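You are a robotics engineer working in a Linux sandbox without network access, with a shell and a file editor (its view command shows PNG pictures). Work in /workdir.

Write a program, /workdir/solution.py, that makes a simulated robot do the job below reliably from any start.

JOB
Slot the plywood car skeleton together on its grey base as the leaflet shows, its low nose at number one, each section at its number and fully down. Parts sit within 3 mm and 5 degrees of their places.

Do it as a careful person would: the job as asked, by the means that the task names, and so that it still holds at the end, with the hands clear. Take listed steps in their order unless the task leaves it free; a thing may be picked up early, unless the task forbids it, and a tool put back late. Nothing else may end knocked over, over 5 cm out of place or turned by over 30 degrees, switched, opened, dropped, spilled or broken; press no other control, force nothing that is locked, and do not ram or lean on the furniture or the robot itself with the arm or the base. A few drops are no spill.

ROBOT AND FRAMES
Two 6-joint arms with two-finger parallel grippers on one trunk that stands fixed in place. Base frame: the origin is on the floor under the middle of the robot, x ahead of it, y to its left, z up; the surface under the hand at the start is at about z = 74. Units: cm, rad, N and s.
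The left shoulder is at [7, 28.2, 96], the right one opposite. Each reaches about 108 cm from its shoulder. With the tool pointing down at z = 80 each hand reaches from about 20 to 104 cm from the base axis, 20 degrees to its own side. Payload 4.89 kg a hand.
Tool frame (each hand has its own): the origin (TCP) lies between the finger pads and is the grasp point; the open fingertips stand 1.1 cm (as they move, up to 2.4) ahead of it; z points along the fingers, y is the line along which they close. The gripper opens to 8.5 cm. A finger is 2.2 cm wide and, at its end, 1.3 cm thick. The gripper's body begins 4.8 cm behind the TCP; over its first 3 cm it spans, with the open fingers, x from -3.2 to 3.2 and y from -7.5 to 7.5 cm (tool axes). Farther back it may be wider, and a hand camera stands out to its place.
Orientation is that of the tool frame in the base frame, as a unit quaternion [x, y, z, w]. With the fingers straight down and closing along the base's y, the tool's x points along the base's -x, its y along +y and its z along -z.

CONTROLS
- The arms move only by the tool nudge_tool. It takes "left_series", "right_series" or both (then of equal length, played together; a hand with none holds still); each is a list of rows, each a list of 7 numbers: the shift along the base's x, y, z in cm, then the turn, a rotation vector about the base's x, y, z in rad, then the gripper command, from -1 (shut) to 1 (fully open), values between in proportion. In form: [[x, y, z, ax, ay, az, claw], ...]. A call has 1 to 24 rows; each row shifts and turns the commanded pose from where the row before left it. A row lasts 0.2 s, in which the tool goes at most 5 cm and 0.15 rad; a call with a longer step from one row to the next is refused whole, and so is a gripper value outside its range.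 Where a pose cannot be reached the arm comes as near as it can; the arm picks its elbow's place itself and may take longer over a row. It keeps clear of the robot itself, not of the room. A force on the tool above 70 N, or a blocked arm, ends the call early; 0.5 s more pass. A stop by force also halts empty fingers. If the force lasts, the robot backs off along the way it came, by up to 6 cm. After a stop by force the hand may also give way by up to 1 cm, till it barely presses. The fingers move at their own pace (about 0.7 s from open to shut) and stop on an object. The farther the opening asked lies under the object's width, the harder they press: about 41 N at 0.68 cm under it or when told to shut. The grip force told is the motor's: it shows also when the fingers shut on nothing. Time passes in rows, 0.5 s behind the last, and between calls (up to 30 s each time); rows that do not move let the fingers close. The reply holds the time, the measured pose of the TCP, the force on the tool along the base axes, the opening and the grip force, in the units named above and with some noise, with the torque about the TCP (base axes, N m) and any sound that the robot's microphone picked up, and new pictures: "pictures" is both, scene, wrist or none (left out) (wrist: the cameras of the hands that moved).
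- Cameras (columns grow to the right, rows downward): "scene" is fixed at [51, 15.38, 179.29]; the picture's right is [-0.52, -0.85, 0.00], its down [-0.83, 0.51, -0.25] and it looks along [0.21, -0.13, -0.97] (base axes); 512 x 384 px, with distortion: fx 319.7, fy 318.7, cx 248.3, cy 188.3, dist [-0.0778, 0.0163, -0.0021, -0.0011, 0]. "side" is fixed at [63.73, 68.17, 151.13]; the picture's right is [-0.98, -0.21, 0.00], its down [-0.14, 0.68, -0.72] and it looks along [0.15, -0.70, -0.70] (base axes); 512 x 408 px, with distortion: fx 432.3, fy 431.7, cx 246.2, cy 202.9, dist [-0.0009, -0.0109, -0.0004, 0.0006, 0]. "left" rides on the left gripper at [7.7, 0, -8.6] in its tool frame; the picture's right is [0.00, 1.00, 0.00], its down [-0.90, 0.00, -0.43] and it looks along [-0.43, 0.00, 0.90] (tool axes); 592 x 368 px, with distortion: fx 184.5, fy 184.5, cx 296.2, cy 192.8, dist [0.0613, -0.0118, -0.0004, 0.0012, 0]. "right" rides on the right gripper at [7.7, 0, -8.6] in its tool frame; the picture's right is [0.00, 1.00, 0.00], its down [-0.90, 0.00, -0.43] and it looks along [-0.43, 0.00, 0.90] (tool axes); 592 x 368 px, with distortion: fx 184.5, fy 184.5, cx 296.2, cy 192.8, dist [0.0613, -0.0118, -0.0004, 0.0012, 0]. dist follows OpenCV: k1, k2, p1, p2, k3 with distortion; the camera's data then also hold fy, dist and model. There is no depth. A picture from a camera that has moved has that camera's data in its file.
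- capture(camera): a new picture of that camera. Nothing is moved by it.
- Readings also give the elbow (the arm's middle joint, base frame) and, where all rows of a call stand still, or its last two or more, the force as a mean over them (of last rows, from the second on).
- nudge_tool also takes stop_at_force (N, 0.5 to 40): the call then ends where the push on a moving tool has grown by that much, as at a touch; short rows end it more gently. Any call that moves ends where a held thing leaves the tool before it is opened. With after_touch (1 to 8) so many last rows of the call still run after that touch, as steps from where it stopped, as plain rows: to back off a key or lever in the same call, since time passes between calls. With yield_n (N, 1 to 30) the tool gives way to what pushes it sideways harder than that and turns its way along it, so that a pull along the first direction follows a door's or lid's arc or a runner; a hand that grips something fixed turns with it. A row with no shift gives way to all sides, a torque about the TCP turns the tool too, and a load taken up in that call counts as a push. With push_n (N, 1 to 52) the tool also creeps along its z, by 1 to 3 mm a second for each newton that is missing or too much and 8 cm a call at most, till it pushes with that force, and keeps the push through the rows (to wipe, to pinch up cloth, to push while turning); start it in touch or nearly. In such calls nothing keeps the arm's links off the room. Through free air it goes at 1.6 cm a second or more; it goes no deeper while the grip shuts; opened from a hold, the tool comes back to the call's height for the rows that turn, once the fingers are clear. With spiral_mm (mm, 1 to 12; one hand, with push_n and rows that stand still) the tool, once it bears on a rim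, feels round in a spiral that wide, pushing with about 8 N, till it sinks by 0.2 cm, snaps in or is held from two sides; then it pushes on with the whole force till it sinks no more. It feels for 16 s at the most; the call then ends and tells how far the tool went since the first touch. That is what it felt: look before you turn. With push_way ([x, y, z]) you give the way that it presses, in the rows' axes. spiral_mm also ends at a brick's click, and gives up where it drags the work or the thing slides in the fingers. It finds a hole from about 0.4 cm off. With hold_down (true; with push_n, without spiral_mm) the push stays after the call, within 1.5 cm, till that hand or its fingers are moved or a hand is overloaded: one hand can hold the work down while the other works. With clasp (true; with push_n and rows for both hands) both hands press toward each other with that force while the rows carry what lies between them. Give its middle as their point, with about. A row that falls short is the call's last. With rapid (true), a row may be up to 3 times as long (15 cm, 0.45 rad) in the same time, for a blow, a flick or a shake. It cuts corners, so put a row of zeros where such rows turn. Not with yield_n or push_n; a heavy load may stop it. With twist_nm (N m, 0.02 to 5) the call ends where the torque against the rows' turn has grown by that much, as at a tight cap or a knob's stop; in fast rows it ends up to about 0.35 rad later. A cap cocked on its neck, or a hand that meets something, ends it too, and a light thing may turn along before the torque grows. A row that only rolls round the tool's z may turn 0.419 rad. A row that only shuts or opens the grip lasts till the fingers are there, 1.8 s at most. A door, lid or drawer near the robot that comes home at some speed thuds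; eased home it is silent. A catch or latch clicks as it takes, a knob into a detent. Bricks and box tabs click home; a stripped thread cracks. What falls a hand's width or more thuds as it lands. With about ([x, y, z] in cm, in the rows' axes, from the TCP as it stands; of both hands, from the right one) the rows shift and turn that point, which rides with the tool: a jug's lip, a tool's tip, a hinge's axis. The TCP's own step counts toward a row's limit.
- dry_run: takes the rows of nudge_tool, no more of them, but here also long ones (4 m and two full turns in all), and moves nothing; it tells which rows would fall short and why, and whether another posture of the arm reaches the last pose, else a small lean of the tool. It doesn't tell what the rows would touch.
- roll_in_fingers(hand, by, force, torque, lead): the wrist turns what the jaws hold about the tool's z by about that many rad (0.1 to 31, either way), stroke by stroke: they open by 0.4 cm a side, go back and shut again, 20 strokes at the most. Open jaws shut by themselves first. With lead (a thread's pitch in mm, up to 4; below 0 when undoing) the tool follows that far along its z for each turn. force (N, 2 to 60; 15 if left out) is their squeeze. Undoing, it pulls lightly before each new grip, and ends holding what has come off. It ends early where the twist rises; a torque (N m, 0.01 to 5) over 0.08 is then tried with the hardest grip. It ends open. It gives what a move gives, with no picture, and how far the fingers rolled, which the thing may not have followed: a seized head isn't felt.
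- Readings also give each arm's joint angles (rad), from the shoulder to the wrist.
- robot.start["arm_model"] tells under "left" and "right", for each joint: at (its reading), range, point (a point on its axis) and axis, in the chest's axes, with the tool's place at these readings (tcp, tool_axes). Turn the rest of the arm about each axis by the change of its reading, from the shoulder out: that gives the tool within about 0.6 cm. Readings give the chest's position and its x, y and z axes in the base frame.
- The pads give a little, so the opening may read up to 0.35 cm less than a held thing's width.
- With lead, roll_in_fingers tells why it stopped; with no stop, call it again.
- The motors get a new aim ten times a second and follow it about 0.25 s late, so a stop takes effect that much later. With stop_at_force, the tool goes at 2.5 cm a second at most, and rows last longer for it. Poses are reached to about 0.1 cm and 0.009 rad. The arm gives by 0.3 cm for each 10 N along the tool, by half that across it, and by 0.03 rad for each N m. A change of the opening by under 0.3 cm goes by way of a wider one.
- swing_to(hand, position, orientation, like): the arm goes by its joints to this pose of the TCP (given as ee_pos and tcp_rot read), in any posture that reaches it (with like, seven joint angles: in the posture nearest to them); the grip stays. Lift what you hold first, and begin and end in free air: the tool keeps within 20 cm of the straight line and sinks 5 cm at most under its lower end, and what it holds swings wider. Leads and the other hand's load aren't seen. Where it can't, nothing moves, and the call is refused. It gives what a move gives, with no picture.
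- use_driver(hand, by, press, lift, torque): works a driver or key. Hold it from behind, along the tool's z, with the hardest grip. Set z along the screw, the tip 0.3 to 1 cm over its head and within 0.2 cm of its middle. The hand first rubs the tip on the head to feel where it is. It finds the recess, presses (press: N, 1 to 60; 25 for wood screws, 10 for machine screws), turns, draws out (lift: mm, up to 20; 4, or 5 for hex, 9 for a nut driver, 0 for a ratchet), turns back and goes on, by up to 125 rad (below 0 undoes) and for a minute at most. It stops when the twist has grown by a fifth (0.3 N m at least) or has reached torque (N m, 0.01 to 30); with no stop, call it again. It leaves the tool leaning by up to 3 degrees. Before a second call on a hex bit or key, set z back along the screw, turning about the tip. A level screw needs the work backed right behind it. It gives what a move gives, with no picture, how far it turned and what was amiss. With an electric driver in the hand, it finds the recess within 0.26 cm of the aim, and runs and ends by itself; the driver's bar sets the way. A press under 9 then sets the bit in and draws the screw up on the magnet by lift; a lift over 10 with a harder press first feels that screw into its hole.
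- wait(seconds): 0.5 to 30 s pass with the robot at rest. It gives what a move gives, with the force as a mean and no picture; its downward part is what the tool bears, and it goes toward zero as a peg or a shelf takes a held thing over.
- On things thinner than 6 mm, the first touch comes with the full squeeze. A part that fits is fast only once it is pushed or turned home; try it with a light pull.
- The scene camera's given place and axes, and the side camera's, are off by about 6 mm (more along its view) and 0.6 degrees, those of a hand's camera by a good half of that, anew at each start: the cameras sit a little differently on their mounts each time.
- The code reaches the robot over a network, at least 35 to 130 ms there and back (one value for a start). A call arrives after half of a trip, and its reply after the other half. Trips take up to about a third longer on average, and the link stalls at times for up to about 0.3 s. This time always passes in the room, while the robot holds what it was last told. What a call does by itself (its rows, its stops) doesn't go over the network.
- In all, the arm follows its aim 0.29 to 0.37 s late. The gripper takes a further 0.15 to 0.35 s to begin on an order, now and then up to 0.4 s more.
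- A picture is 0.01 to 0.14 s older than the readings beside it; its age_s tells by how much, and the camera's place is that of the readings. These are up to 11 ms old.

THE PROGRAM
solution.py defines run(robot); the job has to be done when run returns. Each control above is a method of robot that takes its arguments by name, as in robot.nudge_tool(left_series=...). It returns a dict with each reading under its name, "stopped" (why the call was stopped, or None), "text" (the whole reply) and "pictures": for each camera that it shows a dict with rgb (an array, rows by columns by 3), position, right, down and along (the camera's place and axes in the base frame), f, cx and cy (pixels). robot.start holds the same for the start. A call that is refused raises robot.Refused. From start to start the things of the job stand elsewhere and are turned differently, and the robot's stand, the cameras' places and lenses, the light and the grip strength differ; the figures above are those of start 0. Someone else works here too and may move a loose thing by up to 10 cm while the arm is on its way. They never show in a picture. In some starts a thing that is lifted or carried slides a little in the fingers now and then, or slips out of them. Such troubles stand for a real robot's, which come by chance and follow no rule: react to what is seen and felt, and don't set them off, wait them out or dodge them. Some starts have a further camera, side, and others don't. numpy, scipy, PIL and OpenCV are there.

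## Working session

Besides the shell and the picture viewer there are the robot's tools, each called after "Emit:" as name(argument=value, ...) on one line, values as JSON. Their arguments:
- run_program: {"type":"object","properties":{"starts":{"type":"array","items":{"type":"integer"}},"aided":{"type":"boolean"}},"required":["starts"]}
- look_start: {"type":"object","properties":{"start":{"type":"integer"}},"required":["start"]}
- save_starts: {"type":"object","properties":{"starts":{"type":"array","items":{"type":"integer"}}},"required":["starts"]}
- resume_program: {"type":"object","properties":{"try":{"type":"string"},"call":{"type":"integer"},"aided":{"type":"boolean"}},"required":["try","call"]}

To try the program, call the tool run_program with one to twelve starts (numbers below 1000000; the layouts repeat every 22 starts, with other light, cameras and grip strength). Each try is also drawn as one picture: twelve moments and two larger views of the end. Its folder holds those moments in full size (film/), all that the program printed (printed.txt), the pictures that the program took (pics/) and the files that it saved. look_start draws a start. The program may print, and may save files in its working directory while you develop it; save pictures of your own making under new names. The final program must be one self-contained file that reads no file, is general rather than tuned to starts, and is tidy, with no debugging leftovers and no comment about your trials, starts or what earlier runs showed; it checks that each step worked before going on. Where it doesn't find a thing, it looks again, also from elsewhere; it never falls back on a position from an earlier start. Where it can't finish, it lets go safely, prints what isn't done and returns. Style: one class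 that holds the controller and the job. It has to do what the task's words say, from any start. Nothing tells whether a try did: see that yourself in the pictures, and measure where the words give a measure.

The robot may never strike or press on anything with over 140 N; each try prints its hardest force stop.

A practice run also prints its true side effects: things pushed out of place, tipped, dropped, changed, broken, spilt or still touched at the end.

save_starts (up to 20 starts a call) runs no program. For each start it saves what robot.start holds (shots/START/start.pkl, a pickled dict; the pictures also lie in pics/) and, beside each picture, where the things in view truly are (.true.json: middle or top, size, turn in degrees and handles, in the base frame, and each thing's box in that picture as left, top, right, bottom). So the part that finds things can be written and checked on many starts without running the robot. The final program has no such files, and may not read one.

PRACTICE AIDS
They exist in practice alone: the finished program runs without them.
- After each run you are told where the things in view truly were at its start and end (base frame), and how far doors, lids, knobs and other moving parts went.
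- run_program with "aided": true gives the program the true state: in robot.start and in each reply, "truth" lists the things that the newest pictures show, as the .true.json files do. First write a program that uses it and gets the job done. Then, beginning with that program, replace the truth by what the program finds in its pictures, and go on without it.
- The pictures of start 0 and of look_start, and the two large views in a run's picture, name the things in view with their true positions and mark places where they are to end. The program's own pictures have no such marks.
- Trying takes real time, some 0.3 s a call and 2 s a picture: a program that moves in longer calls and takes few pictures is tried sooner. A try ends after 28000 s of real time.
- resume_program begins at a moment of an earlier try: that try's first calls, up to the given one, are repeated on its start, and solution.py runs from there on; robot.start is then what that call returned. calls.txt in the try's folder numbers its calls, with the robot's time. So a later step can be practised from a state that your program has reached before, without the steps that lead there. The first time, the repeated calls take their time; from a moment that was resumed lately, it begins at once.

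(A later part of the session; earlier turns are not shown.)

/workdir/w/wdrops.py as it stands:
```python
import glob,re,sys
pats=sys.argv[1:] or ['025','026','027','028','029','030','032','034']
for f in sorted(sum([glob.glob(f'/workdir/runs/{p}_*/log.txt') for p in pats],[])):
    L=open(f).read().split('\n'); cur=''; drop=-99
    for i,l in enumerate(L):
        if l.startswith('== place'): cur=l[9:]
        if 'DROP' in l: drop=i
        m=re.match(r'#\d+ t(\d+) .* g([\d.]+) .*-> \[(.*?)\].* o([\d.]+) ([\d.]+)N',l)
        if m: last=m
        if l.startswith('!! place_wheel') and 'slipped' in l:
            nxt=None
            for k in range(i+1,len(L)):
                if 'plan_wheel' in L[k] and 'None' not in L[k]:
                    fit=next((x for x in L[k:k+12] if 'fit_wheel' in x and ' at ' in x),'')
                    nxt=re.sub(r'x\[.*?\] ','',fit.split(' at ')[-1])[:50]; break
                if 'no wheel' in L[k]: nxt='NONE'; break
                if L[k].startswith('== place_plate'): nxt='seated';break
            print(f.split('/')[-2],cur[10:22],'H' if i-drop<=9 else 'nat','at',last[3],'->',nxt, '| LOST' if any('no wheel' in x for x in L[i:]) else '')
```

Emit:
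run_program(starts=[0,1,2,3,4,6,7,9,13,14,18,19])

```text
start 0: the program ran to its end; ended at 919 s after 374 calls; force stops 0; side effects: none; picture: runs/035_start0/film.png
truly, at the start (base frame, cm): wooden wheel disc middle [65.5, -23.4, 77.5], turned -131.0 degrees; wooden wheel disc middle [75.5, -35.8, 74.7], turned 178.0 degrees; wooden wheel disc middle [93.9, -26.0, 77.5], turned 57.0 degrees; wooden wheel disc middle [91.1, -35.2, 76.7], turned 86.0 degrees; plywood side profile middle [87.1, 0.5, 80.7], turned -90.0 degrees; plywood side profile middle [92.6, 0.5, 80.7], turned -90.0 degrees; plywood section middle [69.7, 29.5, 77.6], turned -90.0 degrees; plywood section middle [79.1, 29.5, 78.1], turned -90.0 degrees; plywood section middle [93.2, 29.5, 79.4], turned -90.0 degrees; plywood section middle [83.8, 29.5, 80.1], turned -90.0 degrees; plywood section middle [88.5, 29.5, 79.9], turned -90.0 degrees; plywood section middle [74.4, 29.5, 79.5], turned -90.0 degrees; plywood section middle [65.0, 29.5, 78.7], turned -90.0 degrees; grey skeleton base middle [72.0, 0.5, 76.7], turned -90.0 degrees; skeleton project board middle [79.1, 4.0, 75.7], turned -90.0 degrees
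truly, at the end (base frame, cm): wooden wheel disc middle [79.4, -9.9, 78.7], turned -90.0 degrees; wooden wheel disc middle [66.6, -9.9, 78.7], turned -90.0 degrees; wooden wheel disc middle [66.5, 11.0, 78.7], turned 90.0 degrees; wooden wheel disc middle [79.4, 11.0, 78.7], turned -90.0 degrees; plywood side profile middle [76.0, 0.5, 81.9], turned -90.0 degrees; plywood side profile middle [69.9, 0.6, 81.9], turned -90.0 degrees; plywood section middle [69.7, 29.5, 77.6], turned -90.0 degrees; plywood section middle [79.1, 29.5, 78.1], turned -90.0 degrees; plywood section middle [93.2, 29.5, 79.4], turned -90.0 degrees; plywood section middle [83.8, 29.5, 80.1], turned -90.0 degrees; plywood section middle [88.5, 29.5, 79.9], turned -90.0 degrees; plywood section middle [74.4, 29.5, 79.5], turned -90.0 degrees; plywood section middle [65.0, 29.5, 78.7], turned -90.0 degrees
calls | 374 | time | 919.1 | place_wheel ('it slipped out of the fingers') | place_wheel ('it slipped out of the fingers') | place_wheel ('it does not sit in its pocket') | place_wheel ('it slipped out of the fingers') | place_wheel ('it slipped out of the fingers')

start 1: the program ran to its end; ended at 946 s after 394 calls; force stops 0; side effects: none; picture: runs/035_start1/film.png
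truly, at the start (base frame, cm): wooden wheel disc middle [94.7, -41.2, 76.7], turned 28.0 degrees; wooden wheel disc middle [79.6, -40.7, 76.7], turned -114.0 degrees; wooden wheel disc middle [100.1, -33.3, 77.5], turned 74.0 degrees; wooden wheel disc middle [80.2, -27.0, 77.5], turned 161.0 degrees; plywood side profile middle [92.1, -4.5, 80.7], turned -90.0 degrees; plywood side profile middle [97.6, -4.5, 80.7], turned -90.0 degrees; plywood section middle [74.7, 24.5, 77.6], turned -90.0 degrees; plywood section middle [84.1, 24.5, 78.1], turned -90.0 degrees; plywood section middle [98.2, 24.5, 79.4], turned -90.0 degrees; plywood section middle [88.8, 24.5, 80.1], turned -90.0 degrees; plywood section middle [93.5, 24.5, 79.9], turned -90.0 degrees; plywood section middle [79.4, 24.5, 79.5], turned -90.0 degrees; plywood section middle [70.0, 24.5, 78.7], turned -90.0 degrees; grey skeleton base middle [77.0, -4.5, 76.7], turned -90.0 degrees; skeleton project board middle [84.1, -1.0, 75.7], turned -90.0 degrees
truly, at the end (base frame, cm): wooden wheel disc middle [84.3, -15.0, 78.7], turned 90.0 degrees; wooden wheel disc middle [84.3, 6.0, 78.7], turned 90.0 degrees; wooden wheel disc middle [71.5, 5.9, 78.7], turned 90.0 degrees; wooden wheel disc middle [71.5, -15.0, 78.7], turned -91.0 degrees; plywood side profile middle [80.9, -4.5, 81.9], turned -90.0 degrees; plywood side profile middle [74.9, -4.5, 81.9], turned -90.0 degrees; plywood section middle [74.7, 24.5, 77.6], turned -90.0 degrees; plywood section middle [84.1, 24.5, 78.1], turned -90.0 degrees; plywood section middle [98.2, 24.5, 79.4], turned -90.0 degrees; plywood section middle [88.8, 24.5, 80.1], turned -90.0 degrees; plywood section middle [93.5, 24.5, 79.9], turned -90.0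 degrees; plywood section middle [79.4, 24.5, 79.5], turned -90.0 degrees; plywood section middle [70.0, 24.5, 78.7], turned -90.0 degrees
calls | 394 | time | 946.4 | place_wheel ('it slipped out of the fingers') | place_wheel ('it does not sit in its pocket') | place_wheel ('it does not sit in its pocket') | place_wheel ('it slipped out of the fingers') | place_wheel ('it slipped out of the fingers')

start 2: the program ran to its end; ended at 816 s after 327 calls; force stops 0; side effects: none; picture: runs/035_start2/film.png
truly, at the start (base frame, cm): wooden wheel disc middle [68.1, -35.6, 76.7], turned -170.0 degrees; wooden wheel disc middle [94.1, -24.2, 77.5], turned -50.0 degrees; wooden wheel disc middle [86.4, -35.2, 76.7], turned 90.0 degrees; wooden wheel disc middle [61.9, -35.9, 76.7], turned 65.0 degrees; plywood side profile middle [87.1, 0.5, 80.7], turned -90.0 degrees; plywood side profile middle [92.6, 0.5, 80.7], turned -90.0 degrees; plywood section middle [69.7, 29.5, 77.6], turned -90.0 degrees; plywood section middle [79.1, 29.5, 78.1], turned -90.0 degrees; plywood section middle [93.2, 29.5, 79.4], turned -90.0 degrees; plywood section middle [83.8, 29.5, 80.1], turned -90.0 degrees; plywood section middle [88.5, 29.5, 79.9], turned -90.0 degrees; plywood section middle [74.4, 29.5, 79.5], turned -90.0 degrees; plywood section middle [65.0, 29.5, 78.7], turned -90.0 degrees; grey skeleton base middle [72.0, 0.5, 76.7], turned -90.0 degrees; skeleton project board middle [79.1, 4.0, 75.7], turned -90.0 degrees
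truly, at the end (base frame, cm): wooden wheel disc middle [68.2, 0.8, 78.7], turned -93.0 degrees; wooden wheel disc middle [69.3, 21.7, 78.7], turned -93.0 degrees; wooden wheel disc middle [80.9, 0.1, 78.7], turned -93.0 degrees; wooden wheel disc middle [82.1, 21.0, 78.7], turned -93.0 degrees; plywood side profile middle [78.1, 10.8, 81.9], turned -93.0 degrees; plywood side profile middle [72.1, 11.1, 81.9], turned -93.0 degrees; plywood section middle [73.3, 40.1, 77.6], turned -93.0 degrees; plywood section middle [82.7, 39.6, 78.1], turned -93.0 degrees; plywood section middle [96.8, 38.9, 79.4], turned -93.0 degrees; plywood section middle [87.4, 39.3, 80.1], turned -93.0 degrees; plywood section middle [92.1, 39.1, 79.9], turned -93.0 degrees; plywood section middle [78.0, 39.8, 79.5], turned -93.0 degrees; plywood section middle [68.6, 40.3, 78.7], turned -93.0 degrees
calls | 327 | time | 815.7 | place_wheel ('it slipped out of the fingers') | place_wheel ('it slipped out of the fingers') | place_wheel ('it slipped out of the fingers')

start 3: the program ran to its end; ended at 861 s after 356 calls; force stops 0; side effects: none; picture: runs/035_start3/film.png
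truly, at the start (base frame, cm): wooden wheel disc middle [64.4, -44.8, 76.7], turned 24.0 degrees; wooden wheel disc middle [94.3, -33.0, 77.5], turned -99.0 degrees; wooden wheel disc middle [100.5, -11.3, 76.7], turned -120.0 degrees; wooden wheel disc middle [78.0, -32.2, 77.5], turned -151.0 degrees; plywood side profile middle [87.1, -9.5, 80.7], turned -90.0 degrees; plywood side profile middle [92.6, -9.5, 80.7], turned -90.0 degrees; plywood section middle [69.7, 19.5, 77.6], turned -90.0 degrees; plywood section middle [79.1, 19.5, 78.1], turned -90.0 degrees; plywood section middle [93.2, 19.5, 79.4], turned -90.0 degrees; plywood section middle [83.8, 19.5, 80.1], turned -90.0 degrees; plywood section middle [88.5, 19.5, 79.9], turned -90.0 degrees; plywood section middle [74.4, 19.5, 79.5], turned -90.0 degrees; plywood section middle [65.0, 19.5, 78.7], turned -90.0 degrees; grey skeleton base middle [72.0, -9.5, 76.7], turned -90.0 degrees; skeleton project board middle [79.1, -6.0, 75.7], turned -90.0 degrees
truly, at the end (base frame, cm): wooden wheel disc middle [66.6, 1.0, 78.7], turned 90.0 degrees; wooden wheel disc middle [79.4, 0.9, 78.7], turned -90.0 degrees; wooden wheel disc middle [66.5, -20.1, 78.7], turned -90.0 degrees; wooden wheel disc middle [79.4, -20.1, 78.7], turned 90.0 degrees; plywood side profile middle [75.9, -9.6, 81.9], turned -90.0 degrees; plywood side profile middle [70.0, -9.5, 81.9], turned -90.0 degrees; plywood section middle [69.7, 19.5, 77.6], turned -90.0 degrees; plywood section middle [79.1, 19.5, 78.1], turned -90.0 degrees; plywood section middle [93.2, 19.5, 79.4], turned -90.0 degrees; plywood section middle [83.8, 19.5, 80.1], turned -90.0 degrees; plywood section middle [88.5, 19.5, 79.9], turned -90.0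 degrees; plywood section middle [74.4, 19.5, 79.5], turned -90.0 degrees; plywood section middle [65.0, 19.5, 78.7], turned -90.0 degrees
calls | 356 | time | 861.2 | place_wheel ('it slipped out of the fingers') | place_wheel ('it does not sit in its pocket') | place_wheel ('it slipped out of the fingers') | place_wheel ('it slipped out of the fingers')

start 4: the program ran to its end; ended at 830 s after 354 calls; force stops 0; side effects: none; picture: runs/035_start4/film.png
truly, at the start (base frame, cm): wooden wheel disc middle [88.7, -17.2, 77.5], turned -45.0 degrees; wooden wheel disc middle [95.5, -18.6, 77.5], turned -139.0 degrees; wooden wheel disc middle [73.7, -24.8, 76.7], turned -156.0 degrees; wooden wheel disc middle [72.9, -12.4, 77.5], turned 13.0 degrees; plywood side profile middle [87.1, 10.5, 80.7], turned -90.0 degrees; plywood side profile middle [92.6, 10.5, 80.7], turned -90.0 degrees; plywood section middle [69.7, 39.5, 77.6], turned -90.0 degrees; plywood section middle [79.1, 39.5, 78.1], turned -90.0 degrees; plywood section middle [93.2, 39.5, 79.4], turned -90.0 degrees; plywood section middle [83.8, 39.5, 80.1], turned -90.0 degrees; plywood section middle [88.5, 39.5, 79.9], turned -90.0 degrees; plywood section middle [74.4, 39.5, 79.5], turned -90.0 degrees; plywood section middle [65.0, 39.5, 78.7], turned -90.0 degrees; grey skeleton base middle [72.0, 10.5, 76.7], turned -90.0 degrees
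truly, at the end (base frame, cm): wooden wheel disc middle [79.4, -0.1, 78.7], turned 90.0 degrees; wooden wheel disc middle [66.5, 0.0, 78.7], turned -89.0 degrees; wooden wheel disc middle [66.6, 21.0, 78.7], turned -90.0 degrees; wooden wheel disc middle [79.3, 21.1, 78.7], turned -91.0 degrees; plywood side profile middle [75.9, 10.5, 81.9], turned -90.0 degrees; plywood side profile middle [69.9, 10.6, 81.9], turned -90.0 degrees; plywood section middle [69.7, 39.5, 77.6], turned -90.0 degrees; plywood section middle [79.1, 39.5, 78.1], turned -90.0 degrees; plywood section middle [93.2, 39.5, 79.4], turned -90.0 degrees; plywood section middle [83.8, 39.5, 80.1], turned -90.0 degrees; plywood section middle [88.5, 39.5, 79.9], turned -90.0 degrees; plywood section middle [74.4, 39.5, 79.5], turned -90.0 degrees; plywood section middle [65.0, 39.5, 78.7], turned -90.0 degrees
calls | 354 | time | 829.9 | place_wheel ('it slipped out of the fingers') | place_wheel ('it does not sit in its pocket') | place_wheel ('it slipped out of the fingers') | place_wheel ('it slipped out of the fingers')

start 6: the program ran to its end; ended at 736 s after 306 calls; force stops 0; side effects: none; picture: runs/035_start6/film.png
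truly, at the start (base frame, cm): wooden wheel disc middle [64.4, -18.0, 77.5], turned 16.0 degrees; wooden wheel disc middle [75.1, -30.1, 74.7], turned -18.0 degrees; wooden wheel disc middle [94.4, -21.9, 77.5], turned -71.0 degrees; wooden wheel disc middle [88.0, -19.2, 77.5], turned 78.0 degrees; plywood side profile middle [87.1, 5.5, 80.7], turned -90.0 degrees; plywood side profile middle [92.6, 5.5, 80.7], turned -90.0 degrees; plywood section middle [69.7, 34.5, 77.6], turned -90.0 degrees; plywood section middle [79.1, 34.5, 78.1], turned -90.0 degrees; plywood section middle [93.2, 34.5, 79.4], turned -90.0 degrees; plywood section middle [83.8, 34.5, 80.1], turned -90.0 degrees; plywood section middle [88.5, 34.5, 79.9], turned -90.0 degrees; plywood section middle [74.4, 34.5, 79.5], turned -90.0 degrees; plywood section middle [65.0, 34.5, 78.7], turned -90.0 degrees; grey skeleton base middle [72.0, 5.5, 76.7], turned -90.0 degrees; skeleton project board middle [79.1, 9.0, 75.7], turned -90.0 degrees
truly, at the end (base frame, cm): wooden wheel disc middle [79.3, -5.0, 78.7], turned -91.0 degrees; wooden wheel disc middle [66.5, -5.0, 78.7], turned -90.0 degrees; wooden wheel disc middle [66.6, 16.0, 78.7], turned 90.0 degrees; wooden wheel disc middle [79.4, 16.0, 78.7], turned -90.0 degrees; plywood side profile middle [75.9, 5.5, 81.9], turned -90.0 degrees; plywood side profile middle [70.0, 5.5, 81.9], turned -90.0 degrees; plywood section middle [69.7, 34.5, 77.6], turned -90.0 degrees; plywood section middle [79.1, 34.5, 78.1], turned -90.0 degrees; plywood section middle [93.2, 34.5, 79.4], turned -90.0 degrees; plywood section middle [83.8, 34.5, 80.1], turned -90.0 degrees; plywood section middle [88.5, 34.5, 79.9], turned -90.0 degrees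; plywood section middle [74.4, 34.5, 79.5], turned -90.0 degrees; plywood section middle [65.0, 34.5, 78.7], turned -90.0 degrees
calls | 306 | time | 736.0 | place_wheel ('it slipped out of the fingers') | place_wheel ('it did not go down') | place_wheel ('it did not go down') | place_wheel ('it does not sit in its pocket') | place_wheel ('it slipped out of the fingers')

start 7: the program ran to its end; ended at 1440 s after 533 calls; force stops 0; side effects: bk wheel0 on the floor; picture: runs/035_start7/film.png
truly, at the start (base frame, cm): wooden wheel disc middle [79.1, -40.3, 76.7], turned -60.0 degrees; wooden wheel disc middle [102.2, -29.4, 76.7], turned 91.0 degrees; wooden wheel disc middle [67.9, -39.3, 76.7], turned -118.0 degrees; wooden wheel disc middle [70.4, -30.7, 77.5], turned 149.0 degrees; plywood side profile middle [87.1, -4.5, 80.7], turned -90.0 degrees; plywood side profile middle [92.6, -4.5, 80.7], turned -90.0 degrees; plywood section middle [69.7, 24.5, 77.6], turned -90.0 degrees; plywood section middle [79.1, 24.5, 78.1], turned -90.0 degrees; plywood section middle [93.2, 24.5, 79.4], turned -90.0 degrees; plywood section middle [83.8, 24.5, 80.1], turned -90.0 degrees; plywood section middle [88.5, 24.5, 79.9], turned -90.0 degrees; plywood section middle [74.4, 24.5, 79.5], turned -90.0 degrees; plywood section middle [65.0, 24.5, 78.7], turned -90.0 degrees; grey skeleton base middle [72.0, -4.5, 76.7], turned -90.0 degrees; skeleton project board middle [79.1, -1.0, 75.7], turned -90.0 degrees
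truly, at the end (base frame, cm): wooden wheel disc middle [76.2, -127.9, 0.7], turned 2.0 degrees; wooden wheel disc middle [66.5, 9.1, 78.7], turned 90.0 degrees; wooden wheel disc middle [79.3, 9.0, 78.7], turned -90.0 degrees; wooden wheel disc middle [79.5, -12.0, 78.7], turned -90.0 degrees; plywood side profile middle [75.9, -1.4, 81.9], turned -90.0 degrees; plywood side profile middle [69.9, -1.5, 81.9], turned -90.0 degrees; plywood section middle [69.5, 27.4, 77.6], turned -90.0 degrees; plywood section middle [79.0, 27.5, 78.1], turned -90.0 degrees; plywood section middle [93.1, 27.6, 79.4], turned -90.0 degrees; plywood section middle [83.7, 27.5, 80.1], turned -90.0 degrees; plywood section middle [88.4, 27.5, 79.9], turned -90.0 degrees; plywood section middle [74.3, 27.4, 79.5], turned -90.0 degrees; plywood section middle [64.8, 27.4, 78.7], turned -90.0 degrees
calls | 533 | time | 1440.2 | place_wheel ('it slipped out of the fingers') | place_wheel ('it does not sit in its pocket') | place_wheel ('it slipped out of the fingers') | place_wheel ('no wheel was found within reach') | place_wheel ('no wheel was found within reach') | place_wheel ('no wheel was found within reach') | place_wheel ('no wheel was found within reach') | place_wheel ('no wheel was found within reach') | place_wheel ('no wheel was found within reach') | place_wheel ('no wheel was found within reach')

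start 9: the program ran to its end; ended at 1287 s after 501 calls; force stops 0; side effects: bk wheel2 on the floor; picture: runs/035_start9/film.png
truly, at the start (base frame, cm): wooden wheel disc middle [62.6, -23.4, 77.5], turned -26.0 degrees; wooden wheel disc middle [78.2, -23.0, 77.5], turned 178.0 degrees; wooden wheel disc middle [80.9, -36.4, 76.7], turned -43.0 degrees; wooden wheel disc middle [97.5, -17.4, 76.7], turned -78.0 degrees; plywood side profile middle [87.1, 0.5, 80.7], turned -90.0 degrees; plywood side profile middle [92.6, 0.5, 80.7], turned -90.0 degrees; plywood section middle [69.7, 29.5, 77.6], turned -90.0 degrees; plywood section middle [79.1, 29.5, 78.1], turned -90.0 degrees; plywood section middle [93.2, 29.5, 79.4], turned -90.0 degrees; plywood section middle [83.8, 29.5, 80.1], turned -90.0 degrees; plywood section middle [88.5, 29.5, 79.9], turned -90.0 degrees; plywood section middle [74.4, 29.5, 79.5], turned -90.0 degrees; plywood section middle [65.0, 29.5, 78.7], turned -90.0 degrees; grey skeleton base middle [72.0, 0.5, 76.7], turned -90.0 degrees; skeleton project board middle [79.1, 4.0, 75.7], turned -90.0 degrees
truly, at the end (base frame, cm): wooden wheel disc middle [79.4, -10.0, 78.7], turned 90.0 degrees; wooden wheel disc middle [79.4, 11.0, 78.7], turned 90.0 degrees; wooden wheel disc middle [22.2, -14.8, 2.7], turned -24.0 degrees; wooden wheel disc middle [66.6, 11.0, 78.7], turned 90.0 degrees; plywood side profile middle [76.0, 0.4, 81.9], turned -90.0 degrees; plywood side profile middle [70.0, 0.5, 81.9], turned -90.0 degrees; plywood section middle [69.7, 29.5, 77.6], turned -90.0 degrees; plywood section middle [79.1, 29.5, 78.1], turned -90.0 degrees; plywood section middle [93.2, 29.5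, 79.4], turned -90.0 degrees; plywood section middle [83.8, 29.5, 80.1], turned -90.0 degrees; plywood section middle [88.5, 29.5, 79.9], turned -90.0 degrees; plywood section middle [74.4, 29.5, 79.5], turned -90.0 degrees; plywood section middle [65.0, 29.5, 78.7], turned -90.0 degrees
calls | 501 | time | 1286.3 | place_wheel ('it slipped out of the fingers') | place_wheel ('it does not sit in its pocket') | place_wheel ('it slipped out of the fingers') | place_wheel ('it slipped out of the fingers') | place_wheel ('no wheel was found within reach') | place_wheel ('no wheel was found within reach') | place_wheel ('no wheel was found within reach') | place_wheel ('no wheel was found within reach') | place_wheel ('no wheel was found within reach') | place_wheel ('no wheel was found within reach')

start 13: the program ran to its end; ended at 843 s after 365 calls; force stops 0; side effects: none; picture: runs/035_start13/film.png
truly, at the start (base frame, cm): wooden wheel disc middle [69.2, -21.1, 77.5], turned -16.0 degrees; wooden wheel disc middle [93.2, -34.6, 76.7], turned -142.0 degrees; wooden wheel disc middle [84.0, -35.3, 76.7], turned -96.0 degrees; wooden wheel disc middle [80.1, -28.5, 77.5], turned 68.0 degrees; plywood side profile middle [87.1, 0.5, 80.7], turned -90.0 degrees; plywood side profile middle [92.6, 0.5, 80.7], turned -90.0 degrees; plywood section middle [69.7, 29.5, 77.6], turned -90.0 degrees; plywood section middle [79.1, 29.5, 78.1], turned -90.0 degrees; plywood section middle [93.2, 29.5, 79.4], turned -90.0 degrees; plywood section middle [83.8, 29.5, 80.1], turned -90.0 degrees; plywood section middle [88.5, 29.5, 79.9], turned -90.0 degrees; plywood section middle [74.4, 29.5, 79.5], turned -90.0 degrees; plywood section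 middle [65.0, 29.5, 78.7], turned -90.0 degrees; grey skeleton base middle [72.0, 0.5, 76.7], turned -90.0 degrees
truly, at the end (base frame, cm): wooden wheel disc middle [79.4, 11.0, 78.7], turned -90.0 degrees; wooden wheel disc middle [66.6, -10.0, 78.7], turned 90.0 degrees; wooden wheel disc middle [66.6, 11.0, 78.7], turned -90.0 degrees; wooden wheel disc middle [79.4, -10.0, 78.7], turned 90.0 degrees; plywood side profile middle [75.9, 0.5, 81.9], turned -90.0 degrees; plywood side profile middle [69.9, 0.5, 81.9], turned -90.0 degrees; plywood section middle [69.7, 29.5, 77.6], turned -90.0 degrees; plywood section middle [79.1, 29.5, 78.1], turned -90.0 degrees; plywood section middle [93.2, 29.5, 79.4], turned -90.0 degrees; plywood section middle [83.8, 29.5, 80.1], turned -90.0 degrees; plywood section middle [88.5, 29.5, 79.9], turned -90.0 degrees; plywood section middle [74.4, 29.5, 79.5], turned -90.0 degrees; plywood section middle [65.0, 29.5, 78.7], turned -90.0 degrees
calls | 365 | time | 842.4 | place_wheel ('it slipped out of the fingers') | place_wheel ('it does not sit in its pocket') | place_wheel ('it slipped out of the fingers') | place_wheel ('it slipped out of the fingers')

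start 14: the program ran to its end; ended at 1010 s after 414 calls; force stops 0; side effects: none; picture: runs/035_start14/film.png
truly, at the start (base frame, cm): wooden wheel disc middle [70.2, -43.3, 76.7], turned 55.0 degrees; wooden wheel disc middle [102.6, -22.2, 76.7], turned 40.0 degrees; wooden wheel disc middle [59.8, -13.3, 76.7], turned -88.0 degrees; wooden wheel disc middle [103.0, -32.1, 76.7], turned 5.0 degrees; plywood side profile middle [87.1, -9.5, 80.7], turned -90.0 degrees; plywood side profile middle [92.6, -9.5, 80.7], turned -90.0 degrees; plywood section middle [69.7, 19.5, 77.6], turned -90.0 degrees; plywood section middle [79.1, 19.5, 78.1], turned -90.0 degrees; plywood section middle [93.2, 19.5, 79.4], turned -90.0 degrees; plywood section middle [83.8, 19.5, 80.1], turned -90.0 degrees; plywood section middle [88.5, 19.5, 79.9], turned -90.0 degrees; plywood section middle [74.4, 19.5, 79.5], turned -90.0 degrees; plywood section middle [65.0, 19.5, 78.7], turned -90.0 degrees; grey skeleton base middle [72.0, -9.5, 76.7], turned -90.0 degrees; skeleton project board middle [79.1, -6.0, 75.7], turned -90.0 degrees
truly, at the end (base frame, cm): wooden wheel disc middle [79.4, 1.1, 78.7], turned -90.0 degrees; wooden wheel disc middle [79.4, -20.0, 78.7], turned -90.0 degrees; wooden wheel disc middle [66.6, 1.0, 78.7], turned -90.0 degrees; wooden wheel disc middle [66.5, -20.0, 78.7], turned 90.0 degrees; plywood side profile middle [75.9, -9.5, 81.9], turned -90.0 degrees; plywood side profile middle [70.0, -9.5, 81.9], turned -90.0 degrees; plywood section middle [69.7, 19.5, 77.6], turned -90.0 degrees; plywood section middle [79.1, 19.5, 78.1], turned -90.0 degrees; plywood section middle [93.2, 19.5, 79.4], turned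 -90.0 degrees; plywood section middle [83.8, 19.5, 80.1], turned -90.0 degrees; plywood section middle [88.5, 19.5, 79.9], turned -90.0 degrees; plywood section middle [74.4, 19.5, 79.5], turned -90.0 degrees; plywood section middle [65.0, 19.5, 78.7], turned -90.0 degrees
calls | 414 | time | 1010.2 | place_plate ('it does not sit in its place') | place_wheel ('it slipped out of the fingers') | place_wheel ('it slipped out of the fingers') | place_wheel ('it met something on its way down') | place_wheel ('it met something on its way down') | place_wheel ('it met something on its way down') | put_back ('it slipped out of the fingers') | place_wheel ('it slipped out of the fingers') | place_wheel ('it slipped out of the fingers')

start 18: the program ran to its end; ended at 1072 s after 437 calls; force stops 0; side effects: none; picture: runs/035_start18/film.png
truly, at the start (base frame, cm): wooden wheel disc middle [83.8, -8.5, 77.5], turned 84.0 degrees; wooden wheel disc middle [66.2, -29.3, 76.7], turned 134.0 degrees; wooden wheel disc middle [84.0, -15.1, 77.5], turned 7.0 degrees; wooden wheel disc middle [97.5, 9.6, 76.7], turned -98.0 degrees; plywood side profile middle [87.1, 5.5, 80.7], turned -90.0 degrees; plywood side profile middle [92.6, 5.5, 80.7], turned -90.0 degrees; plywood section middle [69.7, 34.5, 77.6], turned -90.0 degrees; plywood section middle [79.1, 34.5, 78.1], turned -90.0 degrees; plywood section middle [93.2, 34.5, 79.4], turned -90.0 degrees; plywood section middle [83.8, 34.5, 80.1], turned -90.0 degrees; plywood section middle [88.5, 34.5, 79.9], turned -90.0 degrees; plywood section middle [74.4, 34.5, 79.5], turned -90.0 degrees; plywood section middle [65.0, 34.5, 78.7], turned -90.0 degrees; grey skeleton base middle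 [72.0, 5.5, 76.7], turned -90.0 degrees; skeleton project board middle [79.1, 9.0, 75.7], turned -90.0 degrees
truly, at the end (base frame, cm): wooden wheel disc middle [66.5, -3.1, 78.7], turned 90.0 degrees; wooden wheel disc middle [79.2, -3.3, 78.7], turned -91.0 degrees; wooden wheel disc middle [66.7, 17.8, 78.7], turned 89.0 degrees; wooden wheel disc middle [79.5, 17.7, 78.7], turned 89.0 degrees; plywood side profile middle [76.0, 7.2, 81.9], turned -91.0 degrees; plywood side profile middle [70.0, 7.2, 81.9], turned -91.0 degrees; plywood section middle [70.1, 36.2, 77.6], turned -91.0 degrees; plywood section middle [79.5, 36.1, 78.1], turned -91.0 degrees; plywood section middle [93.6, 35.9, 79.4], turned -91.0 degrees; plywood section middle [84.2, 36.0, 80.1], turned -91.0 degrees; plywood section middle [88.9, 36.0, 79.9], turned -91.0 degrees; plywood section middle [74.8, 36.1, 79.5], turned -91.0 degrees; plywood section middle [65.4, 36.2, 78.7], turned -91.0 degrees
calls | 437 | time | 1072.3 | place_wheel ('it slipped out of the fingers') | place_wheel ('it does not sit in its pocket') | place_wheel ('it slipped out of the fingers') | place_wheel ('it slipped out of the fingers') | place_wheel ('it slipped out of the fingers') | place_wheel ('it does not sit in its pocket')

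start 19: the program ran to its end; ended at 842 s after 341 calls; force stops 0; side effects: none; picture: runs/035_start19/film.png
truly, at the start (base frame, cm): wooden wheel disc middle [64.2, -34.8, 76.7], turned 16.0 degrees; wooden wheel disc middle [72.7, -28.9, 77.5], turned 89.0 degrees; wooden wheel disc middle [101.1, -28.0, 76.7], turned -86.0 degrees; wooden wheel disc middle [82.6, -34.3, 76.7], turned 26.0 degrees; plywood side profile middle [87.1, 0.5, 80.7], turned -90.0 degrees; plywood side profile middle [92.6, 0.5, 80.7], turned -90.0 degrees; plywood section middle [69.7, 29.5, 77.6], turned -90.0 degrees; plywood section middle [79.1, 29.5, 78.1], turned -90.0 degrees; plywood section middle [93.2, 29.5, 79.4], turned -90.0 degrees; plywood section middle [83.8, 29.5, 80.1], turned -90.0 degrees; plywood section middle [88.5, 29.5, 79.9], turned -90.0 degrees; plywood section middle [74.4, 29.5, 79.5], turned -90.0 degrees; plywood section middle [65.0, 29.5, 78.7], turned -90.0 degrees; grey skeleton base middle [72.0, 0.5, 76.7], turned -90.0 degrees; skeleton project board middle [79.1, 4.0, 75.7], turned -90.0 degrees
truly, at the end (base frame, cm): wooden wheel disc middle [79.4, 11.0, 78.7], turned 90.0 degrees; wooden wheel disc middle [79.3, -10.0, 78.7], turned -90.0 degrees; wooden wheel disc middle [66.6, 10.9, 78.7], turned -90.0 degrees; wooden wheel disc middle [66.6, -10.1, 78.7], turned 90.0 degrees; plywood side profile middle [76.0, 0.4, 81.9], turned -90.0 degrees; plywood side profile middle [70.0, 0.5, 81.9], turned -90.0 degrees; plywood section middle [69.7, 29.5, 77.6], turned -90.0 degrees; plywood section middle [79.1, 29.5, 78.1], turned -90.0 degrees; plywood section middle [93.2, 29.5, 79.4], turned -90.0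 degrees; plywood section middle [83.8, 29.5, 80.1], turned -90.0 degrees; plywood section middle [88.5, 29.5, 79.9], turned -90.0 degrees; plywood section middle [74.4, 29.5, 79.5], turned -90.0 degrees; plywood section middle [65.0, 29.5, 78.7], turned -90.0 degrees
calls | 341 | time | 841.7 | place_plate ('it slipped out of the fingers') | place_wheel ('it slipped out of the fingers') | place_wheel ('it does not sit in its pocket') | place_wheel ('it slipped out of the fingers')
```

```bash
cd /workdir; for s in 2 7 18; do echo "=== $s"; grep -n "fit_base" runs/035_start$s/log.txt | cut -c1-90 | head -8; done; for s in 2 7 18; do echo "=== $s"; python3 - <<E
import re
L=open('/workdir/runs/035_start$s/log.txt').read().split('\n')
k=next(i for i,l in enumerate(L) if 'fit_base' in l and max(abs(float(x)) for x in l.split('[')[1].split(']')[0].split())>0.8)
j=max(i for i in range(k) if L[i].startswith('!! place'))
for l in L[j-11:j+1]: print(l[:215])
E
done
```

```text
=== 2
196:   fit_base FAILED moved [0. 0. 0.] [ 0.  0. -0.]
279:   fit_base FAILED moved [0. 0. 0.] [ 0.  0. -0.]
415:   fit_base FAILED moved [0. 0. 0.] [ 0.  0. -0.]
530:   fit_base  moved [ 2.2  10.57  0.  ] [ 0.    0.   -2.77]
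=== 7
177:   fit_base FAILED moved [0. 0. 0.] [ 0.  0. -0.]
274:   fit_base  moved [-0.    2.98  0.  ] [0.   0.   0.44]
435:   fit_base FAILED moved [-0.  0.  0.] [0. 0. 0.]
576:   fit_base  moved [0.04 0.08 0.  ] [ 0.    0.   -0.14]
676:   fit_base FAILED moved [0. 0. 0.] [0. 0. 0.]
749:   fit_base FAILED moved [0. 0. 0.] [0. 0. 0.]
821:   fit_base FAILED moved [0. 0. 0.] [0. 0. 0.]
892:   fit_base FAILED moved [0. 0. 0.] [0. 0. 0.]
=== 18
176:   fit_base FAILED moved [0. 0. 0.] [0. 0. 0.]
247:   fit_base FAILED moved [0. 0. 0.] [0. 0. 0.]
380:   fit_base FAILED moved [0. 0. 0.] [0. 0. 0.]
487:   fit_base  moved [0.07 1.78 0.  ] [ 0.   0.  -0.7]
592:   fit_base FAILED moved [0. 0. 0.] [0. 0. 0.]
659:   fit_base FAILED moved [0. 0. 0.] [0. 0. 0.]
733:   fit_base FAILED moved [0. 0. 0.] [0. 0. 0.]
=== 2
#267 t662 R n5 d[-0.06 -0.1  -2.15] r0.000 g7.2 {'stop_at_force': 5} -> [ -0.98 -38.42   3.06] F[-0.5, 0.3, -0.9] T[0.01, 0.03, 0.0] o7.25 0.1N
#268 t664 R n6 d[ 0.09 -0.04 -2.69] r0.000 g7.2 {'stop_at_force': 5} -> [ -0.89 -38.54   0.38] F[-0.1, -0.2, 0.4] T[-0.03, 0.03, 0.03] o7.25 0.1N
#269 t666 R n1 d[0. 0. 0.] r0.000 g4.2  -> [ -0.89 -38.54   0.39] F[0.13, -0.03, 0.33] T[-0.03, 0.02, -0.01] o5.42 29.7N
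#270 t668 R n6 d[0.  0.  2.8] r0.000 g4.2 {'stop_at_force': 15} -> [ -0.87 -38.47   3.28] F[0.3, -0.3, -0.9] T[-0.02, -0.01, 0.0] o5.42 30.0N
   DROP the near rear wheel 25 39
#271 t675 R n24 d[-6.16  5.54  0.85] r1.614 g4.2 {'stop_at_force': 5} -> [ -6.95 -33.1    4.15] F[0.4, 0.1, 0.2] T[-0.01, 0.01, 0.0] o5.42 29.9N
#272 t678 R n3 d[0.02 5.86 0.36] r0.000 g6.0 {'stop_at_force': 5} -> [ -7.03 -29.09   4.58] F[-0.1, -1.7, 1.4] T[-0.06, -0.02, -0.01] o6.11 1.1N stopped in row 3 (right hand): the force on the tool changed by as muc
#273 t680 R n1 d[0 0 0] r0.000 g4.2 {'seconds': 1.0} -> [ -7.02 -29.13   4.56] F[-0.26, -1.71, 1.25] T[-0.07, 0.01, -0.03] o6.11 1.0N
#274 t682 R n6 d[0. 0. 0.] r0.000 g4.2  -> [ -7.07 -29.43   4.88] F[-2.19, -8.59, 8.77] T[-0.39, -0.07, -0.17] o4.4 6.2N
#275 t687 R n10 d[ 0.08 18.93  0.81] r0.020 g4.2 {'stop_at_force': 5} -> [ -6.99 -19.77   4.38] F[0.4, -0.5, 0.2] T[-0.03, 0.0, 0.0] o4.2 0.1N stopped in row 5 (right hand): the force on the tool changed by as much 
#276 t688 R n1 d[0. 0. 0.] r0.000 g5.8  -> [ -6.99 -19.8    4.38] F[-0.2, -0.12, -0.12] T[0.02, 0.0, -0.02] o5.8 0.1N
!! place_wheel RuntimeError('it slipped out of the fingers')
=== 7
#120 t282 R n6 d[0. 0. 0.] r0.000 g4.2  -> [  7.51 -20.15   4.66] F[-0.38, -7.59, 6.23] T[-0.29, 0.0, 0.02] o4.96 15.6N
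#121 t284 R n16 d[-0.01 30.65  0.68] r0.236 g4.2 {'stop_at_force': 5} -> [  7.52 -17.52   5.03] F[-0.1, -1.5, 3.8] T[-0.05, -0.09, 0.0] o4.55 9.0N stopped in row 2 (right hand): the force on the tool changed by as m
   DROP the far front wheel 1 4
#122 t286 R n3 d[ 0.02 -1.51 -0.78] r0.023 g5.1  -> [  7.46 -19.03   3.96] F[0.03, -0.06, 0.4] T[-0.01, 0.02, 0.03] o5.22 0.6N
#123 t288 R n1 d[0 0 0] r0.000 g4.2 {'seconds': 1.0} -> [  7.46 -19.04   3.96] F[0.09, -0.11, 0.06] T[-0.04, -0.02, 0.02] o5.22 0.9N
#124 t290 R n6 d[0. 0. 0.] r0.000 g4.2  -> [  7.46 -19.04   3.97] F[-0.07, -0.05, 0.0] T[0.01, -0.01, -0.01] o5.22 24.0N
   DROP the far front wheel 22 36
#125 t301 R n24 d[ 0.07 11.83  7.82] r0.147 g5.8 {'stop_at_force': 5} -> [ 7.62 -7.15 11.8 ] F[0.7, 0.3, 0.2] T[-0.03, -0.05, -0.01] o5.82 0.0N heard: thud, thud
#126 t303 R n1 d[0 0 0] r0.000 g4.2 {'seconds': 1.0} -> [ 7.63 -7.17 11.8 ] F[0.11, -0.04, -0.22] T[-0.02, -0.02, 0.03] o5.82 0.0N
#127 t305 R n6 d[0. 0. 0.] r0.000 g4.2  -> [ 7.63 -7.18 11.8 ] F[0.04, 0.08, -0.17] T[0.0, 0.0, -0.01] o4.19 0.0N
#128 t306 R n1 d[0. 0. 0.] r0.000 g5.8  -> [ 7.63 -7.18 11.8 ] F[-0.2, 0.16, -0.1] T[0.0, -0.01, 0.05] o5.76 0.2N
!! place_wheel RuntimeError('it slipped out of the fingers')
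=== 18
#244 t597 R n5 d[ 0.06 -0.52 -2.2 ] r0.000 g7.2 {'stop_at_force': 5} -> [  7.19 -25.47   5.37] F[0.2, 0.6, -0.5] T[0.0, 0.0, 0.0] o7.24 0.0N
#245 t599 R n6 d[ 0.06  0.44 -2.75] r0.000 g7.2 {'stop_at_force': 5} -> [  7.29 -25.     2.58] F[0.2, 0.1, -0.4] T[0.01, 0.02, -0.02] o7.24 0.0N
#246 t600 R n1 d[0. 0. 0.] r0.000 g4.2  -> [  7.29 -25.02   2.59] F[-0.03, -0.18, 0.38] T[-0.01, -0.03, -0.03] o5.38 25.8N
#247 t602 R n6 d[0.  0.  2.8] r0.000 g4.2 {'stop_at_force': 15} -> [  7.32 -25.09   5.37] F[-0.1, 0.2, 0.0] T[0.01, -0.03, -0.03] o5.38 25.4N
   DROP the near front wheel 38 55
#248 t608 R n24 d[-9.03  0.16  0.07] r2.159 g4.2 {'stop_at_force': 5} -> [ -1.67 -24.87   5.5 ] F[-0.3, -0.3, -1.3] T[0.01, -0.01, 0.0] o5.38 25.8N
#249 t616 R n16 d[-3.73 12.81  0.73] r0.892 g6.0 {'stop_at_force': 5} -> [ -5.22 -12.93   6.44] F[-0.4, -1.4, 1.8] T[-0.14, -0.02, 0.02] o6.09 1.0N stopped in row 16 (right hand): the force on the tool changed by as
#250 t618 R n1 d[0 0 0] r0.000 g4.2 {'seconds': 1.0} -> [ -5.21 -12.98   6.39] F[-0.22, -1.98, 2.15] T[-0.11, -0.01, 0.03] o6.09 1.1N
#251 t620 R n6 d[0. 0. 0.] r0.000 g4.2  -> [ -5.17 -13.29   6.8 ] F[-0.58, -8.76, 10.4] T[-0.49, 0.03, 0.02] o4.48 7.3N
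#252 t621 R n13 d[-0.27 23.79 -0.84] r0.022 g4.2 {'stop_at_force': 5} -> [ -5.17 -12.86   6.84] F[0.7, -0.2, -1.2] T[0.0, 0.01, 0.0] o4.2 0.0N stopped in row 1 (right hand): the force on the tool changed by as much 
#253 t622 R n1 d[0. 0. 0.] r0.000 g5.8  -> [ -5.14 -12.95   6.91] F[0.03, -0.11, 0.31] T[0.0, 0.0, 0.01] o5.78 0.2N
!! place_wheel RuntimeError('it slipped out of the fingers')
```

```bash
cd /workdir && python3 w/wdrops.py 035 | cut -c1-130 | grep -E "start(7|9|14|6) "; show(){ n=$(grep -n "!! place_wheel.*$2" runs/035_start$1/log.txt | head -1 | cut -d: -f1); echo "=== $1"; sed -n "$((n-$3)),$((n+$4))p" runs/035_start$1/log.txt | cut -c1-205; }; show 14 "met something" 9 16; show 6 "did not go down" 12 0; grep -h "plan_wheel.*width=1.4" runs/035_*/log.txt | wc -l
```

```text
035_start14 far front wh nat at -12.31 -22.91   4.66 -> [-12.29 -23.04   0.76] y[1.0, 0.03, 0.0] z[-0.0, - 
035_start14 far front wh nat at   3.37 -23.02   8.58 -> [ -1.87 -33.8    0.75] y[0.82, -0.58, 0.0] z[-0.0, 
035_start14 near front w H at  -5.2  -25.     4.85 -> [  2.59 -24.22   0.26] y[-0.01, 0.27, 0.96] z[0.01 
035_start14 near rear wh H at   0.01 -24.64   4.96 -> [  1.49 -24.99   0.31] y[-0.31, -0.0, 0.95] z[0.9, 
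035_start6 far front wh H at  7.45 -8.61  7.48 -> [ 15.95 -24.69   1.51] y[-0.98, 0.21, 0.0] z[0.08, 
035_start6 near rear wh H at  -7.08 -20.98   4.6  -> [ -0.15 -23.69  -0.01] y[-0.16, 0.09, 0.98] z[0.86 
035_start7 far front wh H at  7.63 -7.18 11.8  -> [ -4.41 -37.76   0.75] y[-0.88, 0.47, 0.0] z[0.0,  | LOST
035_start7 near front w H at -5.51 10.52 10.14 -> [-4.37 10.5   2.75] y[-0.81, 0.12, 0.58] z[0.59, 0 | LOST
035_start9 far front wh H at   7.7  -36.55   3.97 -> [  6.17 -23.47   1.56] y[-0.04, -1.0, -0.0] z[-0.0 | LOST
035_start9 near front w H at  25.07 -18.04   4.66 -> [ 30.65 -17.12  -1.24] y[-0.01, 0.0, 1.0] z[-0.89, | LOST
035_start9 near rear wh H at   1.15 -40.34   3.31 -> NONE | LOST
=== 14
   fit_wheel  share 0.99 moved [ 0.02 -0.01  0.01] [0.28 0.   0.07]  at [ 30.92 -22.67   0.77] x[-0.94, -0.08, -0.34] y[0.08, -1.0, 0.0] z[-0.34, -0.03, 0.94]
#234 t560 R n2 d[0.14 0.14 0.04] r0.014 g3.2  -> [ 30.05 -22.74   8.21] F[0.5, -0.4, 0.4] T[-0.02, 0.01, 0.02] o3.2 0.0N
#235 t562 R n5 d[-0.02  0.02 -2.19] r0.000 g3.2 {'stop_at_force': 5} -> [ 30.12 -22.69   6.12] F[-0.5, 0.2, 0.5] T[0.02, 0.01, -0.03] o3.2 0.0N
#236 t564 R n6 d[-0.07 -0.03 -2.9 ] r0.000 g3.2 {'stop_at_force': 5} -> [ 30.1  -22.82   3.19] F[-0.6, -0.5, -0.3] T[0.04, -0.01, 0.0] o3.2 0.1N
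#237 t565 R n1 d[0. 0. 0.] r0.000 g0.2  -> [ 30.1  -22.82   3.19] F[0.02, 0.07, -0.04] T[0.02, 0.01, 0.02] o1.38 29.7N
#238 t567 R n6 d[0.  0.  2.8] r0.000 g0.2 {'stop_at_force': 15} -> [ 30.01 -22.87   6.  ] F[-0.7, -0.6, -1.3] T[0.02, -0.01, -0.02] o1.38 30.5N
#239 t568 R n3 d[ 0.   -0.18  0.  ] r0.000 g0.2 {'stop_at_force': 5} -> [ 30.02 -23.08   5.99] F[0.0, 0.1, 0.0] T[0.03, -0.02, 0.0] o1.38 30.0N
#240 t580 R n23 d[-23.01  -2.01   1.93] r1.677 g0.2 {'stop_at_force': 5} -> [  6.99 -24.86   7.99] F[0.1, -0.2, -0.8] T[-0.02, -0.05, 0.01] o1.38 29.8N
#241 t582 R n6 d[ 0.   -0.19 -2.73] r0.000 g0.2 {'stop_at_force': 5} -> [  7.03 -25.     6.01] F[0.6, -0.4, 1.2] T[-0.03, -0.04, -0.01] o1.38 29.6N stopped in row 6 (right hand): the force on the tool chan
!! place_wheel RuntimeError('it met something on its way down')
== place_wheel the far rear wheel
#242 capture right
   fit_wheel  share 0.88 moved [0.87 0.09 2.3 ] [ 0.13  0.   -3.46]  at [  6.94 -24.08   5.75] x[0.05, 1.0, -0.0] y[-1.0, 0.05, -0.0] z[-0.0, 0.0, 1.0]
#243 t587 R n8 d[ 8.11 -0.9  -2.05] r0.054 g0.2 {'stop_at_force': 5} -> [ 14.51 -25.1    4.66] F[1.4, 0.2, 2.0] T[0.0, -0.03, 0.02] o1.38 29.7N stopped in row 7 (right hand): the force on the tool changed 
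#244 t588 R n2 d[-0.99  0.11  0.43] r0.003 g0.2  -> [ 13.38 -25.02   5.06] F[0.5, 0.3, 0.9] T[0.0, 0.0, -0.02] o1.38 30.1N
#245 t592 R n6 d[ 1.76 -0.89  3.36] r0.012 g0.2 {'stop_at_force': 5} -> [ 15.17 -25.93   8.44] F[0.1, -0.3, 0.4] T[0.02, -0.03, 0.01] o1.38 29.9N
#246 t594 R n6 d[-0.03  0.02 -5.59] r0.000 g0.2 {'stop_at_force': 5} -> [ 15.27 -25.85   4.67] F[0.1, 0.1, 2.2] T[-0.04, -0.01, 0.0] o1.38 29.6N stopped in row 6 (right hand): the force on the tool changed
#247 t595 R n4 d[-0.13 -0.06 -1.72] r0.000 g0.2 {'stop_at_force': 5} -> [ 15.25 -25.84   4.67] F[-0.8, 0.7, 0.4] T[0.0, -0.03, 0.01] o1.38 29.8N stopped in row 3 (right hand): the force on the tool changed
!! place_wheel RuntimeError('it met something on its way down')
== place_wheel the far rear wheel
#248 capture right
   fit_wheel  share 0.93 moved [-0.93 -0.04 -2.47] [0.12 0.   1.47]  at [ 15.16 -25.86   1.94] x[-0.02, 1.0, 0.0] y[-1.0, -0.02, -0.0] z[-0.0, -0.0, 1.0]
#249 t601 R n7 d[-8.16  0.84  3.42] r0.023 g0.2 {'stop_at_force': 5} -> [  7.05 -24.94   8.1 ] F[0.1, -0.6, 0.1] T[-0.03, -0.01, 0.03] o1.38 29.4N
#250 t602 R n6 d[ 0.06 -0.04 -2.67] r0.000 g0.2 {'stop_at_force': 5} -> [  7.09 -25.01   6.5 ] F[1.3, 0.1, 0.7] T[0.01, -0.04, 0.04] o1.38 29.7N stopped in row 6 (right hand): the force on the tool changed
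!! place_wheel RuntimeError('it met something on its way down')
== put_back
=== 6
#173 t440 R n6 d[-0.   -0.03 -2.7 ] r0.000 g3.2 {'stop_at_force': 5} -> [ 22.39 -27.43   4.13] F[-0.4, -0.2, 0.3] T[0.02, 0.02, -0.01] o3.19 0.1N
#174 t442 R n1 d[0. 0. 0.] r0.000 g0.2  -> [ 22.38 -27.42   4.13] F[0.05, -0.02, 0.06] T[0.0, 0.03, 0.02] o1.42 38.4N
#175 t444 R n6 d[0.  0.  2.8] r0.000 g0.2 {'stop_at_force': 15} -> [ 22.38 -27.49   6.97] F[-0.4, 0.2, 0.2] T[0.02, 0.02, -0.02] o1.42 38.7N
   DROP the near front wheel 8 14
#176 t452 R n10 d[-15.38   1.61  -1.73] r0.330 g2.0 {'stop_at_force': 5} -> [  6.92 -25.86   5.25] F[-0.1, -0.5, 0.1] T[0.02, -0.03, 0.01] o1.95 0.1N
#177 t453 R n1 d[0 0 0] r0.000 g4.2 {'seconds': 1.0} -> [  6.92 -25.86   5.27] F[0.02, -0.37, 0.2] T[0.02, -0.01, 0.01] o1.95 0.1N
#178 t456 R n6 d[0. 0. 0.] r0.000 g0.2  -> [  6.98 -25.81   5.42] F[0.34, -0.33, 2.7] T[-0.05, -0.02, 0.08] o1.42 38.6N
#179 t457 R n2 d[ 0.02  0.76 -0.18] r0.007 g0.2 {'stop_at_force': 5} -> [  7.09 -25.13   5.39] F[0.2, -1.5, 4.2] T[-0.14, 0.03, -0.01] o1.41 39.3N
#180 t458 R n1 d[-0.1   0.09 -0.05] r0.000 g0.2 {'stop_at_force': 5} -> [  7.06 -25.04   5.38] F[1.8, -1.2, 6.9] T[-0.24, -0.03, 0.04] o1.41 38.9N
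#181 capture right
   fit_wheel  share 0.53 moved [-1.11 -0.18  0.33] [-0.03 -0.    4.57]  at [  7.24 -26.12   3.08] x[-0.08, 1.0, -0.01] y[-1.0, -0.08, -0.0] z[-0.0, 0.01, 1.0]
#182 t459 R n3 d[ 0.   0.  -0.3] r0.000 g0.2  -> [  7.03 -24.93   5.37] F[1.33, -1.6, 10.24] T[-0.19, 0.0, 0.0] o1.41 38.4N
!! place_wheel RuntimeError('it did not go down')
12
```

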